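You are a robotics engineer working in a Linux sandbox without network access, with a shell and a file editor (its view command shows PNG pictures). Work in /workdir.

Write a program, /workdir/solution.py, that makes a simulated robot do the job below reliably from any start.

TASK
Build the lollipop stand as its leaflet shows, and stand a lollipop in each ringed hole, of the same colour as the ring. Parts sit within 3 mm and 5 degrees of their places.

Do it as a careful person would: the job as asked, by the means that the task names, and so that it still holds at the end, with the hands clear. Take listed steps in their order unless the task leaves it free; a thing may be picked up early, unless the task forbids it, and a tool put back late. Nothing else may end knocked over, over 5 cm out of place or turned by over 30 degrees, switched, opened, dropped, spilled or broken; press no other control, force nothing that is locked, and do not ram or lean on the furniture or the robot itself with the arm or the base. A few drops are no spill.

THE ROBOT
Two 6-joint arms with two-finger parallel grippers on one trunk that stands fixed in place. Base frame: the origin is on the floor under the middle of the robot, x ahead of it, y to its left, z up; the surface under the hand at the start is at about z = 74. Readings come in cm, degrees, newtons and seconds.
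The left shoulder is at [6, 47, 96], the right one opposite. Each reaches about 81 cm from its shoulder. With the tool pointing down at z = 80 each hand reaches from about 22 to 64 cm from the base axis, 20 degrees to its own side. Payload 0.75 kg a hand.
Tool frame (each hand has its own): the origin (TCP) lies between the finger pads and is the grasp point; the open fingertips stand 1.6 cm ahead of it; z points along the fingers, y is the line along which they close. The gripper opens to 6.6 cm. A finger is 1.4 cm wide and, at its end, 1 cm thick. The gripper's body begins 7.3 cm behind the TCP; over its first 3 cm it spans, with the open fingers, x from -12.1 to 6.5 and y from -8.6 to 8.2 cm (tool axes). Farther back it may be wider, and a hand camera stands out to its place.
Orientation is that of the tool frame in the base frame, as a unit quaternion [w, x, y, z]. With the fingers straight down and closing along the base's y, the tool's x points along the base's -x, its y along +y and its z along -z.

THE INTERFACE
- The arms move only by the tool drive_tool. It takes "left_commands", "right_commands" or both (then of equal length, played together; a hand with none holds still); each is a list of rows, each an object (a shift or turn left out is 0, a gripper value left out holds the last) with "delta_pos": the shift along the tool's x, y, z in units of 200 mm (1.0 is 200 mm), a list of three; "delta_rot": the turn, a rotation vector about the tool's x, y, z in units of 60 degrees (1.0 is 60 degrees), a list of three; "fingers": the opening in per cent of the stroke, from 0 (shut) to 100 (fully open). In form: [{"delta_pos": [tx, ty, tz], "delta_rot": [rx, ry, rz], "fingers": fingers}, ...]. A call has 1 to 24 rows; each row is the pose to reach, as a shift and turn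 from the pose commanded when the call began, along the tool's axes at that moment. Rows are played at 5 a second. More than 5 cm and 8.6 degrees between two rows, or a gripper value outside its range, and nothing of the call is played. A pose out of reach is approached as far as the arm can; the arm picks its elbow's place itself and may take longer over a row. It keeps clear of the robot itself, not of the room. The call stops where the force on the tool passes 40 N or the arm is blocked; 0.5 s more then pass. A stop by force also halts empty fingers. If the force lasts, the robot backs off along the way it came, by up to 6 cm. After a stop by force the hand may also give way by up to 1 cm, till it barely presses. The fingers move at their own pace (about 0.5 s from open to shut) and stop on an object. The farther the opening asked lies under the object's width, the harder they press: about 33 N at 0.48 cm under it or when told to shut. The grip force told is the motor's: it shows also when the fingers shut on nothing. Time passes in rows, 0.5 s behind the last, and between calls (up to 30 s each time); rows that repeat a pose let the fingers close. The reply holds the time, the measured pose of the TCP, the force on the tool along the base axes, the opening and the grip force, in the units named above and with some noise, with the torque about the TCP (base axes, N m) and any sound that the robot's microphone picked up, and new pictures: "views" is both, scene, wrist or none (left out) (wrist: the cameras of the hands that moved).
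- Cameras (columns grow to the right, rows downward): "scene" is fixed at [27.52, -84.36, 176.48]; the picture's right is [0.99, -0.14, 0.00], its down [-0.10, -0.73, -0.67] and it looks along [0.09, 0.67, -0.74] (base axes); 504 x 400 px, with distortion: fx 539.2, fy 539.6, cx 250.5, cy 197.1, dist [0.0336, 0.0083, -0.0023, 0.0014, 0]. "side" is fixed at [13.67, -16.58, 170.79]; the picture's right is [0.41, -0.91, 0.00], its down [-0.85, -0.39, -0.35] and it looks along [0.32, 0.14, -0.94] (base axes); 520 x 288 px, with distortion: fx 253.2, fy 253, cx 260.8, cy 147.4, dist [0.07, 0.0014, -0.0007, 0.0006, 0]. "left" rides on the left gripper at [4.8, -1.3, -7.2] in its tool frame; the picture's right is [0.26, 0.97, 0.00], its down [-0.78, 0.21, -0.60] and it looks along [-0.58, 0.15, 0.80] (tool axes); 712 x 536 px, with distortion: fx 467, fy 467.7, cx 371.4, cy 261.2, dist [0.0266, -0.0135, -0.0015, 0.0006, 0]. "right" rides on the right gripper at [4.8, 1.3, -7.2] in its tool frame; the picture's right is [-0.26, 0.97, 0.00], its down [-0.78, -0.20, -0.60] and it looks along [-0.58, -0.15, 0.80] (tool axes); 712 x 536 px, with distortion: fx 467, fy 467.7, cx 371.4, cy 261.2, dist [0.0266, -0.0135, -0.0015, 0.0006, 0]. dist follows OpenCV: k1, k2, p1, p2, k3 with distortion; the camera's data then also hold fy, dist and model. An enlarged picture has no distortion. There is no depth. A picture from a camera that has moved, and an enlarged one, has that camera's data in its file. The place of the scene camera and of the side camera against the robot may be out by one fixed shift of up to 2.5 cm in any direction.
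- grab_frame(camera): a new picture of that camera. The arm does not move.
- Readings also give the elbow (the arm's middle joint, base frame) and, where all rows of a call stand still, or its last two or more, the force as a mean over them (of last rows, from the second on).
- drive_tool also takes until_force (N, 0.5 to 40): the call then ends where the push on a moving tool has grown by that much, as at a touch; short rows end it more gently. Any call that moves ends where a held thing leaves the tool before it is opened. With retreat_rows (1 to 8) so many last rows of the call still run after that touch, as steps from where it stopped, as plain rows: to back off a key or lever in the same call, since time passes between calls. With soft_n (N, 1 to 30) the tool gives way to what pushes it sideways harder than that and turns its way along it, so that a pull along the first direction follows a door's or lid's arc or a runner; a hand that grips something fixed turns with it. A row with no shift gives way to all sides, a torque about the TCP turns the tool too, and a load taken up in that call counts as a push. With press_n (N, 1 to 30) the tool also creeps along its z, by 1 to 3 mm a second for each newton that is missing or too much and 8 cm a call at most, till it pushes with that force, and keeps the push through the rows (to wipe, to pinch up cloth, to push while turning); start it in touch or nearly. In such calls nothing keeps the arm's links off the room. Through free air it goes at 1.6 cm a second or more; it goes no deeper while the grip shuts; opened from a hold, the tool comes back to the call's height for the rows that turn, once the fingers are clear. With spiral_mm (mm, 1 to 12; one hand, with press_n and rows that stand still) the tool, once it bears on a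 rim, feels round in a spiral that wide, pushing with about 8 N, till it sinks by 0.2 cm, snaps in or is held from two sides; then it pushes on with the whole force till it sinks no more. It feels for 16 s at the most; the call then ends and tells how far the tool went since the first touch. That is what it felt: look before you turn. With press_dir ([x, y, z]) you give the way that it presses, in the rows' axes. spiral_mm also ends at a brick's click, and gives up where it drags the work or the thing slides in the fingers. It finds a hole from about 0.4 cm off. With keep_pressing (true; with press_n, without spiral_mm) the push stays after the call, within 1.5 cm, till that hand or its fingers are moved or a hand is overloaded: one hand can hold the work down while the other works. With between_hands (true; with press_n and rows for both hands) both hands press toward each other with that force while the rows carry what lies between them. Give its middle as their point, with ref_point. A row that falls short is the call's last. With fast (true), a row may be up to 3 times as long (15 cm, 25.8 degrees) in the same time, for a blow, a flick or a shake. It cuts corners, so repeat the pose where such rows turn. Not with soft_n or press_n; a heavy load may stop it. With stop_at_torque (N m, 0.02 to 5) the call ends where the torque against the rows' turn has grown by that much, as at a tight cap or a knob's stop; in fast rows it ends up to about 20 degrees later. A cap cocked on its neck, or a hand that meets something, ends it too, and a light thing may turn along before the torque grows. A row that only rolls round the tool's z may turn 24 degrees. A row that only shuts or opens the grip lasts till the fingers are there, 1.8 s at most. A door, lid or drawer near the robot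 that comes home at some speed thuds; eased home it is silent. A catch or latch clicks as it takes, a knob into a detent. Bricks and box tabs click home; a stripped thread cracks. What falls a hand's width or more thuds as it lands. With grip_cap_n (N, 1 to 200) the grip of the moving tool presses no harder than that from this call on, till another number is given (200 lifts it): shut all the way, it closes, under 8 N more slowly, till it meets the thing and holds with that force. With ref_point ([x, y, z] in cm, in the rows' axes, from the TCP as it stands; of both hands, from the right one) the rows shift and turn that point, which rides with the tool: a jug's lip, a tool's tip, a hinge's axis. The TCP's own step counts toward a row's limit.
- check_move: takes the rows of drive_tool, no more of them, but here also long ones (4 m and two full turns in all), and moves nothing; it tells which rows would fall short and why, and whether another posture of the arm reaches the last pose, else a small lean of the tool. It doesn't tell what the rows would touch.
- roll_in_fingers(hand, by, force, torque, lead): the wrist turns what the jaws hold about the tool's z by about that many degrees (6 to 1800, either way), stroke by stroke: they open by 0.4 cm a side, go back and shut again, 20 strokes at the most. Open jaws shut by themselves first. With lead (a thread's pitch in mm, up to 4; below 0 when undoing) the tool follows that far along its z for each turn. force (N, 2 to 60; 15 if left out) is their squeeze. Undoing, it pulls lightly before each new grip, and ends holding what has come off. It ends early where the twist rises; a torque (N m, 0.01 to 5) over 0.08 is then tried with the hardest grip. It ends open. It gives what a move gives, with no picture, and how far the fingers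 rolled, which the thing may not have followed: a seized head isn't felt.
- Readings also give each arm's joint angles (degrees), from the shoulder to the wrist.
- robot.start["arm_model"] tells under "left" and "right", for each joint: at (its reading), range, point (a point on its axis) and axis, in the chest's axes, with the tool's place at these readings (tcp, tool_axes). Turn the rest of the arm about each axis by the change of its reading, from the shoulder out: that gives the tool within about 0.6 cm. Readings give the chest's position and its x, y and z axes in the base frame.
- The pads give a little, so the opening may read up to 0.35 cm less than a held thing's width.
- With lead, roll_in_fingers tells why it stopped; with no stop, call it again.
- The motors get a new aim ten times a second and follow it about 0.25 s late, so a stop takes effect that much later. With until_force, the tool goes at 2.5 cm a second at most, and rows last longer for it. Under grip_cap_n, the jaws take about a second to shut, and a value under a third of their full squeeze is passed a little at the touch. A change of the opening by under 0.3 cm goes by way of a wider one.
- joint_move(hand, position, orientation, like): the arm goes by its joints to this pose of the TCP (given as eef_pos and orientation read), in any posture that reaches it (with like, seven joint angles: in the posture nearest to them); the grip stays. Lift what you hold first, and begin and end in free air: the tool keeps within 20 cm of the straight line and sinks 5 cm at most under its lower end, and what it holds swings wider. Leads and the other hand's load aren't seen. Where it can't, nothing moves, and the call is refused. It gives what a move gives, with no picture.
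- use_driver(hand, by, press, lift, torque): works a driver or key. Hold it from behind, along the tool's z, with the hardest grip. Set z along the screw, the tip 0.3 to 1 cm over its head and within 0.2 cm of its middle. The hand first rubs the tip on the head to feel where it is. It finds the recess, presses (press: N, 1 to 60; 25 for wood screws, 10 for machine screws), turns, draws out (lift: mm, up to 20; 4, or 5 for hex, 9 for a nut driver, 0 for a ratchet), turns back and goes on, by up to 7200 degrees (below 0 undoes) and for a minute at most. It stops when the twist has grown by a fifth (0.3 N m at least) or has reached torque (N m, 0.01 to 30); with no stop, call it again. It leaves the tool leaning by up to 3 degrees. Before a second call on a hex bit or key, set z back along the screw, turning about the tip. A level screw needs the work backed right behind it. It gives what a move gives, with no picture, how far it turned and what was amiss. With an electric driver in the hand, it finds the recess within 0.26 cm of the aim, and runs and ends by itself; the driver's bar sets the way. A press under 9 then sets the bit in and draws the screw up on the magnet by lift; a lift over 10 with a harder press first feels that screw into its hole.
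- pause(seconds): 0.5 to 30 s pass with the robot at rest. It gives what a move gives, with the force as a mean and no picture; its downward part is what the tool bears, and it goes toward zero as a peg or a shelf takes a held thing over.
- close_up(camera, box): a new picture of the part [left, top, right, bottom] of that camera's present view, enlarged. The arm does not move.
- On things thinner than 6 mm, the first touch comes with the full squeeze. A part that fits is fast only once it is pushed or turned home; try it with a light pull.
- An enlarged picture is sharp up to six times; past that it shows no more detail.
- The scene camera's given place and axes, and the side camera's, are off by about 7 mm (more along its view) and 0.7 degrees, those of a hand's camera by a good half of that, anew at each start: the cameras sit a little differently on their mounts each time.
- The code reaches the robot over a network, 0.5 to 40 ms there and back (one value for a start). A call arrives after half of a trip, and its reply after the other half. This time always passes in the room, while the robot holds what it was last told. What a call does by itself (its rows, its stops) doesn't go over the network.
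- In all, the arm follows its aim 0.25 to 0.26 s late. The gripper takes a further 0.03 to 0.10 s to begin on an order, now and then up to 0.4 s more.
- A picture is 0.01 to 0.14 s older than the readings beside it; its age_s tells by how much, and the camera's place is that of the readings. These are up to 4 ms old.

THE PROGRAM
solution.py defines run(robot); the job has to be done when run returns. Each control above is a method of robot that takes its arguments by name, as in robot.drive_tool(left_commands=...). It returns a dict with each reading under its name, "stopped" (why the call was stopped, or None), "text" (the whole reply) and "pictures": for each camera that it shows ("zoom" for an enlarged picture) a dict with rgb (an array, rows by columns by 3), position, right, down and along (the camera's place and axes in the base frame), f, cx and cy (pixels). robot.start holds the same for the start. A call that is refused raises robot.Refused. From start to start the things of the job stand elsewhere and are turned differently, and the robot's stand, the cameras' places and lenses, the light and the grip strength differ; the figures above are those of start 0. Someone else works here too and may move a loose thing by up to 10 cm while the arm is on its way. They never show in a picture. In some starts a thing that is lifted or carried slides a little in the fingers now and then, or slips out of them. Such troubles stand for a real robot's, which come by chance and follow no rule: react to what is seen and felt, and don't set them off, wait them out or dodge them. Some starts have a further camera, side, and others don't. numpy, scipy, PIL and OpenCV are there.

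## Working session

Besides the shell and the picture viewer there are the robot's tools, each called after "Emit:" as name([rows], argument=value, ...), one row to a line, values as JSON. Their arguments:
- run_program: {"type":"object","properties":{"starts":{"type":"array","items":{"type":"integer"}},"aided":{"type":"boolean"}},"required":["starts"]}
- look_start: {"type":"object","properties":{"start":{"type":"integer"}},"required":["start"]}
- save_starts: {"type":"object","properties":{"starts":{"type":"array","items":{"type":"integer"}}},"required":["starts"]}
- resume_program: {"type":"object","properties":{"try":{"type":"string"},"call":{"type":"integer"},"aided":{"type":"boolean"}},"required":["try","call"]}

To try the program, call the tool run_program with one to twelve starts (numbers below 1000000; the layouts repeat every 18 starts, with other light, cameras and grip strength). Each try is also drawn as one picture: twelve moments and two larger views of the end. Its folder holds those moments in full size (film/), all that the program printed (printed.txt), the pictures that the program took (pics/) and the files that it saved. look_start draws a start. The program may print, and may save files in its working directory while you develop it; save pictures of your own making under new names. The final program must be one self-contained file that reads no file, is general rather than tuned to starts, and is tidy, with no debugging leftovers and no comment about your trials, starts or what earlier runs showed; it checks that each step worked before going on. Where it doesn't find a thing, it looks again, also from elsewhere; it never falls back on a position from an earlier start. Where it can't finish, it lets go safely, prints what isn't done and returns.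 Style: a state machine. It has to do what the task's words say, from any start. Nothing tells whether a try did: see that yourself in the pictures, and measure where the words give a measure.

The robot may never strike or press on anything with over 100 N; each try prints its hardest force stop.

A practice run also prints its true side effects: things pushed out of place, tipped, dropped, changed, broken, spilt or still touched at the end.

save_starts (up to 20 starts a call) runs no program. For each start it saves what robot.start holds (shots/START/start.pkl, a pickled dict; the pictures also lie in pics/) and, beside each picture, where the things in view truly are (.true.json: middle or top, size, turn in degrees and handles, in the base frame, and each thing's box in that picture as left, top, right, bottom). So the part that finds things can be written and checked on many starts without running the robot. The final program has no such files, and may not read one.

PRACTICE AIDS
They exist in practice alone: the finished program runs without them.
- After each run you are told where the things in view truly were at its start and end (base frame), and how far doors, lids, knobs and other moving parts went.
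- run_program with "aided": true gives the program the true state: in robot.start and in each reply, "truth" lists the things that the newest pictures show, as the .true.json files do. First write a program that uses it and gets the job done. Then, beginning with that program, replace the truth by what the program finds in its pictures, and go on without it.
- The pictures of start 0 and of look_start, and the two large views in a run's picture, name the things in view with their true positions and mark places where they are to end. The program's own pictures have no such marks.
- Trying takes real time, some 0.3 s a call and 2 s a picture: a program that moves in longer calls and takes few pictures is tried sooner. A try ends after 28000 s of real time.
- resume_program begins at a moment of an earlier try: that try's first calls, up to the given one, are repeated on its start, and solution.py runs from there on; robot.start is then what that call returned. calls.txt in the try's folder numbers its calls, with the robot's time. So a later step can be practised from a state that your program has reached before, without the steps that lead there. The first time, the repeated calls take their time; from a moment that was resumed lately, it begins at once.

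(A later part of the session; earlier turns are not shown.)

View /workdir/v/m.png

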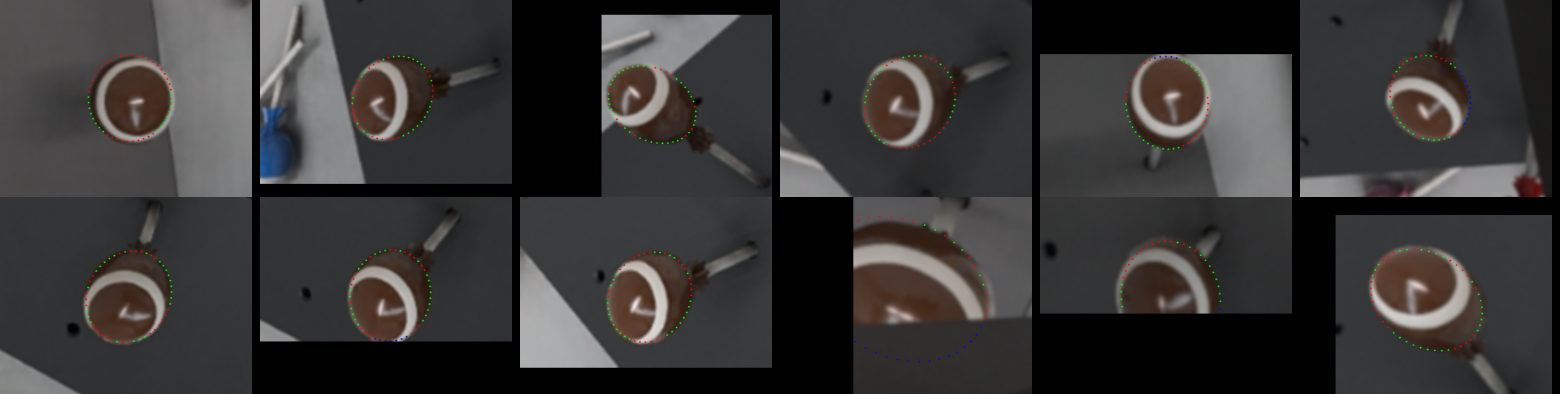

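```bash
cd /workdir; ls; wc -l src/*; cat src/g_finding.py
```

```text
__pycache__
dev
pics
runs
shots
solution.py
src
start0
v
  131 src/a_geometry.py
   48 src/b_chain.py
   69 src/c_solids.py
  254 src/d_vision.py
  267 src/e_parts.py
  255 src/f_arm.py
  238 src/g_finding.py
  266 src/h_plan.py
  435 src/k_job.py
 1963 total


# ---------------------------------------------------------------- finding things

LEAFLET_WIDTH, LEAFLET_LEAN = 42.0, 25.0


def patches(view, colour):
    """The convex outline, in pixels, of each patch of a colour."""
    contours = cv2.findContours(view.mask(colour), cv2.RETR_EXTERNAL, cv2.CHAIN_APPROX_SIMPLE)[0]
    return [2.0 * cv2.convexHull(c)[:, 0] for c in contours if cv2.contourArea(c) >= 12]


def find_board(board, view, level):
    """Finds a board by its rings, given the rough height of its top. The camera's pose may be well out."""
    spots = {}
    for colour in board.rings:
        circles = [cv2.minEnclosingCircle(view.on_level(outline, level)[:, :2].astype(np.float32))
                   for outline in patches(view, colour)]
        spots[colour] = [complex(*centre) for centre, radius in circles if 0.7 < radius / RING_RADIUS < 1.4]
    rings = {colour: complex(*xy) for colour, xy in board.rings.items()}
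    guesses = {}
    for a, b in itertools.combinations(rings, 2):
        for p, q in itertools.product(spots[a], spots[b]):
            turn = (q - p) / (rings[b] - rings[a])
            if 0.8 < abs(turn) < 1.25:
                origin = p - turn * rings[a]
                hits = tuple((c, s) for c in rings for s in spots[c] if abs(origin + turn * rings[c] - s) < 1)
                guesses[hits] = pose(rz(np.angle(turn, deg=True)), (origin.real, origin.imag, level))
    for hits in sorted(guesses, key=len, reverse=True)[:3]:
        points = [(*board.rings[colour], 0) for colour, _ in hits]
        pixels = view.project([(spot.real, spot.imag, level) for _, spot in hits])

        def misses(x):
            return np.r_[(view.project(apply(guesses[hits] @ from_twist(x), points)) - pixels).ravel(), x / 2]
        guess = guesses[hits] @ from_twist(least_squares(misses, np.zeros(6)).x)
        fit = fit_outline(board.outline, [view], guess, doubt(5, 2), (20, 12, 6, 3, 2), 1.2)
        if board.is_seen(fit):
            return fit
    return None


def showing(views, point, most=8):
    """The nearest views that have a point in plain view."""
    return sorted((view for view in views if view.shows(point[None])[0]),
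                  key=lambda view: norm(view.at[:3, 3] - point))[:most]


class TableMap:
    """Views laid over a grid of half-centimetre cells that covers the table around the base."""

    def __init__(self, base, views, xs=(-20, 28), ys=(-52, 56)):
        self.views, self.tints = views, {}
        self.frame = base @ shift(xs[0], ys[0], TABLE - base[2, 3])
        x, y = np.meshgrid(np.arange(0, xs[1] - xs[0], 0.5), np.arange(0, ys[1] - ys[0], 0.5))
        self.points = apply(self.frame, np.stack([x, y, 0 * x], -1))

    def place(self, cell, angle, height=0.0):
        return self.frame @ pose(rz(angle), (cell[0] / 2, cell[1] / 2, height))

    def covers(self, points, margin=0.0):
        xy = apply(inv(self.frame), points)[..., :2]
        return np.all((xy > margin) & (xy < np.array(self.points.shape[1::-1]) / 2 - margin), -1)

    def share_of(self, colour, heights):
        """For each cell, how far the views agree that the colour fills these heights above it."""
        total, count = 0, 0
        for height in heights:
            if height not in self.tints:
                colours, seen = map(np.array, zip(*(view.colours_at(self.points + height * UP) for view in self.views)))
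                self.tints[height] = hue_saturation(colours[seen]), seen
            tints, seen = self.tints[height]
            alike = np.zeros(seen.shape, np.float32)
            alike[seen] = likeness(*tints, colour)
            total, count = total + alike.sum(0), count + seen.sum(0)
        return np.float32(total / (count + 0.5 * len(heights)))

    def picture(self, height):
        """The median colour of each cell; NaN where no view shows it."""
        layers = []
        for view in self.views:
            colours, seen = view.colours_at(self.points + height * UP)
            seen &= angle_between(view.at[:3, 3] - self.points, UP) < 52
            layers.append(np.where(seen[..., None], colours, np.nan))
        layers = np.sort(layers, 0)
        middle = np.sum(np.isfinite(layers), 0) // 2
        return np.take_along_axis(layers, middle[None], 0)[0]

    def strokes(self, colour, heights, length, width, count):
        """The best places (cell, angle) of a stroke of this colour and size that stands out from its surroundings."""
        shares = self.share_of(colour, heights)
        half = math.ceil(length) + 6
        x, y = np.meshgrid(*[np.arange(-half, half + 1) / 2] * 2)
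        angles = np.arange(0, 180, 5 if length > width else 180)
        responses = []
        for angle in np.radians(angles):
            along, across = x * math.cos(angle) + y * math.sin(angle), y * math.cos(angle) - x * math.sin(angle)
            outside = np.hypot(np.maximum(np.abs(along) - (length - width) / 2, 0), across) - width / 2
            inner, outer = outside < 0, (outside > 0.8) & (outside < 2.3)
            responses.append(cv2.filter2D(shares, -1, inner / inner.sum() - outer / outer.sum(),
                                          borderType=cv2.BORDER_CONSTANT))
        best, turns, found = np.max(responses, 0), np.argmax(responses, 0), []
        for _ in range(count):
            _, value, _, cell = cv2.minMaxLoc(best)
            if value > 0.15:
                found.append((cell, angles[turns[cell[::-1]]]))
            cv2.circle(best, cell, 6, 0, -1)
        return found

    def clutter(self, known):
        """Solids for the holders, the leaflet and other bulky things, and a flat one for all that is not bare table."""
        picture = self.picture(1.0)
        unseen = np.isnan(picture[..., 0])
        picture = np.where(unseen[..., None], np.nanmedian(picture, (0, 1)), picture)
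        level = picture.mean(-1) / np.median(picture.mean(-1))
        dark, coloured = level < 0.7, hue_saturation(picture)[1] > 0.28
        apart = clearance(self.points[..., None, :], 0, known) > 3
        holders = Relief(self.frame, smoothed(dark & ~coloured, 2, 6), 2.05)
        bulky = Relief(self.frame, smoothed(smoothed((unseen | coloured) & apart, 1, 4), 9, 6), 4.5)
        marked = Relief(self.frame, (unseen | smoothed(dark | coloured, 5, 1)) & apart, 0)
        return [holders, bulky, self.leaflet(level, grown(unseen | coloured | smoothed(dark, 0, 2), 1.5))], marked

    def leaflet(self, level, hidden):
        """The leaning leaflet, found by the shadow line along its foot; failing that, a wall across the back."""
        first = round(0.6 * level.shape[1])
        sides = np.minimum(np.roll(level, 4, 1), np.roll(level, -3, 1))
        shadow = cv2.dilate(np.clip((sides - level) / 0.15, 0, 1), np.ones((1, 3), np.uint8))
        evidence = np.where(hidden, 0, shadow - 0.4)[:, first:-4]
        _, best, _, (column, row) = cv2.minMaxLoc(cv2.blur(evidence, (2, round(2 * LEAFLET_WIDTH))))
        if best < 0.15:
            return block(self.place((first + 8, 0), 0), (0, 60), (-50, 150), (0, 27))
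        half = LEAFLET_WIDTH / 2 + 0.5
        return block(self.place((first + column, row), 0) @ pose(ry(LEAFLET_LEAN)), (0, 30), (-half, half), (0, 31))


def disc(diameter):
    return cv2.getStructuringElement(cv2.MORPH_ELLIPSE, (round(2 * diameter) | 1,) * 2)


def grown(mask, margin):
    return cv2.dilate(np.uint8(mask), disc(2 * margin)) > 0


def smoothed(mask, hole, speck):
    """A table mask without the holes and the specks of up to these widths."""
    closed = cv2.morphologyEx(np.uint8(mask), cv2.MORPH_CLOSE, disc(hole))
    return cv2.morphologyEx(closed, cv2.MORPH_OPEN, disc(speck)) > 0


def find_sign(sign, table):
    """Finds the sign standing upright."""
    fits = []
    for cell, angle in table.strokes('print', (3.5, 5, 6.5, 11.8), 2 * sign.half_width, 1.2, 4):
        guess = table.place(cell, angle - 90, 2.3)
        views = showing(table.views, apply(guess, (0, 0, 7)), 8)
        if views:
            fits.append(fit_outline(sign.outline, views, guess, doubt((0.5, 2, 5), (0.7, 1, 0.3)), (20, 12, 8, 5, 3)))
    return max(filter(sign.is_seen, fits), key=Fit.matched, default=NOT_FOUND)


def find_post(post, table, is_free):
    """Finds a post that stands in a hole or lies on the table."""
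    guesses = [table.place(cell, 0, 2.2 + post.half) for cell, _ in table.strokes('wood', (4, 6, 8), 2, 2, 6)]
    guesses += [table.place(cell, angle, height) @ pose(ry(90))
                for height in (1, 3.3) for cell, angle in table.strokes('wood', (height,), 8, 2, 3)]
    fits = []
    for guess in guesses:
        views = showing(table.views, guess[:3, 3], 6)
        if views and is_free(guess[:3, 3]):
            turn = (1, 1, 0.01) if guess[2, 2] > 0.9 else (8, 3, 0.01)
            fits.append(fit_outline(post.outline, views, guess, doubt(turn, 0.7), (16, 10, 6, 4, 3)))
    return max(filter(post.is_seen, fits), key=Fit.share, default=NOT_FOUND)


def resting_stick(lollipop, views, head):
    """The likeliest direction of the stick of a lollipop at rest, and the evidence for it."""
    lowest = math.degrees(math.asin(min((head[2] - TABLE - lollipop.stick_radius) / lollipop.length, 1)))
    azimuth, dip = grid(np.arange(0, 360, 2.5), np.arange(lowest, -7, -3))
    directions = (rz(azimuth) @ ry(dip))[..., 0]
    evidence = lollipop.stick_evidence(views, head, directions, 0.42) + 0.1 * (dip == lowest) + 0.3 * (dip == 90)
    return directions[np.argmax(evidence)], evidence.max()


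def find_lollipop(lollipop, table, is_free):
    """Finds a lollipop at rest by its round head, at any height where one may lie or stand, and by its stick."""
    tried, best = [], (0, NOT_FOUND)
    for height in (1.35, 3.6, 8.1, 12.7, 17.4):
        for cell, _ in table.strokes(lollipop.colour, (height,), 2.4, 2.4, 6 if height < 2 else 3):
            guess = table.place(cell, 0, height)
            views = showing(table.views, guess[:3, 3], 6)
            if not views or not is_free(guess[:3, 3]):
                continue
            fit = fit_outline(lollipop.head_outline, views, guess, doubt(0.01, (0.7, 0.7, 1)), (16, 10, 6, 4, 3))
            head = fit.pose[:3, 3].copy()
            rise = head[2] - TABLE - lollipop.resting[2, 3]
            if not lollipop.is_seen(fit) or not is_free(head) or rise < -1 or any(norm(head - p) < 0.7 for p in tried):
                continue
            tried.append(fit.pose[:3, 3])
            head[2] -= rise * (rise < 0.6)
            direction, evidence = resting_stick(lollipop, views, head)
            score = fit.share() * evidence * min(len(views), 3) ** 0.5
            dev_print('      ?', lollipop.colour, head, direction, '%.2f %.2f' % (fit.share(), evidence), len(views))
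            if evidence > 0.4 and score > best[0]:
                guess = pose(rz(heading(direction)) @ ry(-angle_between(direction, -UP)), head)
                spreads = ((3, 0.5, 0.01), (0.05, 0.3, 0.3)) if rise < 0.6 else ((2, 2, 0.01), 0.3)
                best = score, fit_outline(lollipop.outline, views, guess, doubt(*spreads), (4, 3, 2))
    return best[1]


def calibrate(arms, sightings, base):
    """Fits the arms' errors and the base's pose to views of the base; returns it and each view's misfit."""
    count = len(ERROR_SPREAD)
    groups = []
    for arm in arms:
        own = [(view, fit) for view, fit in sightings if view.arm == arm.name]
        spreads = [np.linalg.inv(fit.information) + np.diag([0.15] * 3 + [0.03] * 3) ** 2 for _, fit in own]
        groups.append((np.array([view.joints for view, _ in own]).reshape(-1, 6),
                       np.array([view.local(fit.pose) for view, fit in own]).reshape(-1, 4, 4),
                       np.array([np.linalg.inv(np.linalg.cholesky(s)) for s in spreads]).reshape(-1, 6, 6)))

    def placed(x):
        return base @ pose(rz(x[-1]), x[-4:-1])

    def misfits(x):
        rows = []
        for i, (arm, (q, seen, weights)) in enumerate(zip(arms, groups)):
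            arm.calibrate(x[i * count:(i + 1) * count] * ERROR_SPREAD)
            if len(q):
                twists = to_twist(inv(arm.chain.tool(q) @ arm.camera @ seen) @ placed(x))
                rows.append((weights @ twists[..., None])[..., 0])
        return np.vstack(rows)

    def residuals(x):
        misses = misfits(x).ravel()
        return np.r_[misses / (1 + (misses / 3) ** 2) ** 0.25, x[:-4], (placed(x)[2, 3] - TABLE - Base.size[2]) / 0.3]

    x = least_squares(residuals, np.r_[np.concatenate([arm.errors / ERROR_SPREAD for arm in arms]), [0] * 4]).x
    return placed(x), np.sqrt(np.mean(misfits(x) ** 2, 1))
```

```bash
cd /workdir; cat src/a_geometry.py src/b_chain.py src/c_solids.py
```

```text
"""Builds the lollipop stand and stands a lollipop in each ringed hole.

Lengths are in cm, angles in degrees, and a pose is a 4 x 4 matrix.
"""
import contextlib
import itertools
import math
from dataclasses import dataclass, field

import cv2
import numpy as np
from scipy.optimize import least_squares
from scipy.spatial.distance import cdist
from scipy.spatial.transform import Rotation


# ---------------------------------------------------------------- geometry

UP = np.array([0.0, 0.0, 1.0])


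def norm(v):
    return np.linalg.norm(v, axis=-1)


def unit(v):
    v = np.asarray(v, float)
    return v / np.maximum(norm(v), 1e-12)[..., None]


def rot(vector):
    """Rotation matrix of a rotation vector."""
    return cv2.Rodrigues(np.radians(np.asarray(vector, float)))[0]


def rotvec(R):
    return np.degrees(Rotation.from_matrix(R).as_rotvec())


def about_axis(axis, angles):
    """Rotations about a coordinate axis, for one angle or an array of them."""
    angles = np.radians(angles)
    i, j = (axis + 1) % 3, (axis + 2) % 3
    R = np.zeros(np.shape(angles) + (3, 3))
    R[..., axis, axis] = 1
    R[..., i, i] = R[..., j, j] = np.cos(angles)
    R[..., j, i] = np.sin(angles)
    R[..., i, j] = -R[..., j, i]
    return R


def rx(angles):
    return about_axis(0, angles)


def ry(angles):
    return about_axis(1, angles)


def rz(angles):
    return about_axis(2, angles)


def pose(R=np.eye(3), p=(0, 0, 0)):
    T = np.zeros(np.broadcast_shapes(np.shape(R)[:-2], np.shape(p)[:-1]) + (4, 4))
    T[..., :3, :3], T[..., :3, 3], T[..., 3, 3] = R, p, 1
    return T


def shift(x=0.0, y=0.0, z=0.0):
    return pose(p=(x, y, z))


def inv(T):
    R = np.swapaxes(T[..., :3, :3], -1, -2)
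    return pose(R, -(R @ T[..., :3, 3:])[..., 0])


def apply(T, points):
    """Points moved by a pose; with several poses, one set of points for each."""
    offset = T[:3, 3] if T.ndim == 2 else T[..., None, :3, 3]
    return np.asarray(points, float) @ np.swapaxes(T[..., :3, :3], -1, -2) + offset


def from_twist(x):
    return pose(rot(x[:3]), x[3:6])


def to_twist(T):
    return np.concatenate([rotvec(T[..., :3, :3]), T[..., :3, 3]], -1)


def angle_between(a, b):
    return np.degrees(np.arccos(np.clip(np.sum(unit(a) * unit(b), -1), -1, 1)))


def wrap(angle):
    return (angle + 180) % 360 - 180


def heading(v):
    v = np.asarray(v)
    return np.degrees(np.arctan2(v[..., 1], v[..., 0]))


def turn_onto(a, b):
    """The smallest rotation that takes direction a to direction b."""
    axis = np.cross(a, b)
    if norm(axis) < 1e-9:
        axis = np.cross(a, np.eye(3)[np.argmin(np.abs(a))])
    return rot(unit(axis) * angle_between(a, b))


def levelled(T):
    """The same pose with its z axis set upright."""
    return pose(turn_onto(T[:3, 2], UP) @ T[:3, :3], T[:3, 3])


def blend(A, B, t):
    R = A[:3, :3] @ rot(t * rotvec(A[:3, :3].T @ B[:3, :3]))
    return pose(R, A[:3, 3] + t * (B[:3, 3] - A[:3, 3]))


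def grid(*ranges):
    """Every combination of the values, as one flat array for each range."""
    return [values.ravel() for values in np.meshgrid(*ranges, indexing='ij')]


def tool_axes(azimuth, lean, roll=0.0):
    """Fingers leaning from straight down toward the azimuth; roll 0 has the camera underneath."""
    return rz(azimuth) @ ry(180 - np.asarray(lean)) @ rz(roll)


# ---------------------------------------------------------------- kinematics

DRIVEN = [0, 1, 3, 4, 5, 6]


class Chain:
    """An arm's kinematics. Its joints are waist, shoulder, elbow, forearm roll, wrist and tool roll.

    `errors` holds the joints' zero errors and the twist by which the arm's mounting is out.
    """

    def __init__(self, model, chest, errors=np.zeros(12)):
        point = np.array(model['point'])[DRIVEN] + chest
        self.low, self.high = np.array(model['range'])[DRIVEN].T
        self.offsets = errors[:6]
        self.mount = pose(p=point[1]) @ from_twist(errors[6:12])
        self.shoulder = self.mount[:3, 3]
        self.upper = norm(point[2] - point[1])
        self.fore = norm(point[4] - point[2])
        self.hand = norm(np.array(model['tcp']) + chest - point[4])
        self.bend = angle_between(point[2] - point[1], UP) - model['at'][1]

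    def links(self, q):
        """Elbow, wrist and tool pose for one set of joint angles or an array of them."""
        q = np.moveaxis(q + self.offsets, -1, 0)
        waist = self.mount[:3, :3] @ rz(q[0])
        elbow = self.shoulder + self.upper * (waist @ ry(q[1] + self.bend))[..., 2]
        R = waist @ ry(q[1] + q[2])
        wrist = elbow + self.fore * R[..., 2]
        R = R @ rz(q[3]) @ ry(q[4]) @ rz(q[5])
        return elbow, wrist, pose(R, wrist + self.hand * R[..., 2])

    def tool(self, q):
        return self.links(q)[2]

    def joints(self, T):
        """Joint angles for tool poses, elbow up and wrist bent forward; NaN where out of reach."""
        T = inv(self.mount) @ T
        w = T[..., :3, 3] - self.hand * T[..., :3, 2]
        c = (norm(w) ** 2 - self.upper ** 2 - self.fore ** 2) / (2 * self.upper * self.fore)
        bend = np.arccos(np.where(np.abs(c) < 1, c, np.nan))
        rise = np.arctan2(self.fore * np.sin(bend), self.upper + self.fore * c)
        waist, upper, bend = heading(w), angle_between(w, UP) - np.degrees(rise), np.degrees(bend)
        M = ry(-upper - bend) @ rz(-waist) @ T[..., :3, :3]
        return np.stack([waist, upper - self.bend, bend + self.bend, heading(M[..., 2]),
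                         angle_between(M[..., 2], UP), heading(M[..., 2, :] * [-1, 1, 1])], -1) - self.offsets


# ---------------------------------------------------------------- keeping clear

@dataclass
class Solid:
    """A box with rounded edges: all points within `radius` of the box of these half sizes."""
    frame: np.ndarray
    half: tuple
    radius: float = 0.0

    def distance(self, points):
        return norm(np.maximum(np.abs(apply(inv(self.frame), points)) - self.half, 0)) - self.radius


@dataclass
class Cloud:
    """A solid made of spheres."""
    centres: np.ndarray
    radii: np.ndarray

    def distance(self, points):
        return np.min(cdist(points, self.centres) - self.radii, 1)


class Relief:
    """The marked half-centimetre cells of a level grid, raised to a height."""

    def __init__(self, frame, mask, height):
        self.frame, self.height = frame, height
        self.gaps = np.clip(cv2.distanceTransform(np.uint8(~mask), cv2.DIST_L2, 5) / 2 - 0.25, 0, 50)

    def distance(self, points):
        x, y, z = np.moveaxis(apply(inv(self.frame), points), -1, 0)
        row, column = (np.clip(np.rint(2 * v), 0, n - 1).astype(int) for v, n in zip((y, x), self.gaps.shape))
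        return np.hypot(self.gaps[row, column], np.maximum(z - self.height, 0))


def block(frame, xs, ys, zs, radius=0.0):
    low, high = np.array([xs, ys, zs], float).T
    return Solid(frame @ pose(p=(low + high) / 2), (high - low) / 2, radius)


def clearance(centres, radii, solids):
    """The least gap between sets of spheres (..., n, 3) and the solids."""
    points = centres.reshape(-1, 3)
    gaps = np.full(len(points), 50.0)
    for solid in solids:
        gaps = np.minimum(gaps, solid.distance(points))
    return np.min(gaps.reshape(centres.shape[:-1]) - radii, -1)


def is_in_sight(eyes, points, solids):
    """For each eye and point, whether the line of sight is free of the solids."""
    ways = unit(eyes[:, None] - points)[:, :, None]
    distances = np.geomspace(0.7, 18, 16)
    return clearance(points[:, None] + ways * distances[:, None], 0.08 * distances, solids) > 0


def hand_spheres(gap):
    """Spheres (x, y, z, radius) that fill a gripper in its tool frame."""
    finger = ((1.1, 0.25, 0.5), (0.3, 0.6, 0.55), (-0.7, 0.8, 0.7), (-1.9, 1.05, 0.9), (-3.3, 1.35, 1.15),
              (-5.0, 1.75, 1.35), (-6.6, 1.75, 1.35))
    pairs = list(itertools.product((-1, 1), repeat=2))
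    spheres = [(sx * x, sy * (gap / 2 + r), z, r) for z, x, r in finger for sx, sy in pairs]
    spheres += [(sx * 1.5, sy * y, -8.8, 2.7) for y in (1.2, 3.6, 5.4, 7.0) for sx, sy in pairs]
    spheres += [(x, y, z, 2.9) for x, z in ((-10.3, -10.6), (-8.0, -11.5), (-5.5, -12.0)) for y in (-1.3, 1.3)]
    spheres += [(5.2, -1.4, -7.8, 2.7), (5.2, 1.4, -7.8, 2.7), (-1.2, 0, -13, 4.6), (0, 0, -17, 4), (0, 0, -21, 4)]
    return np.array(spheres)
```

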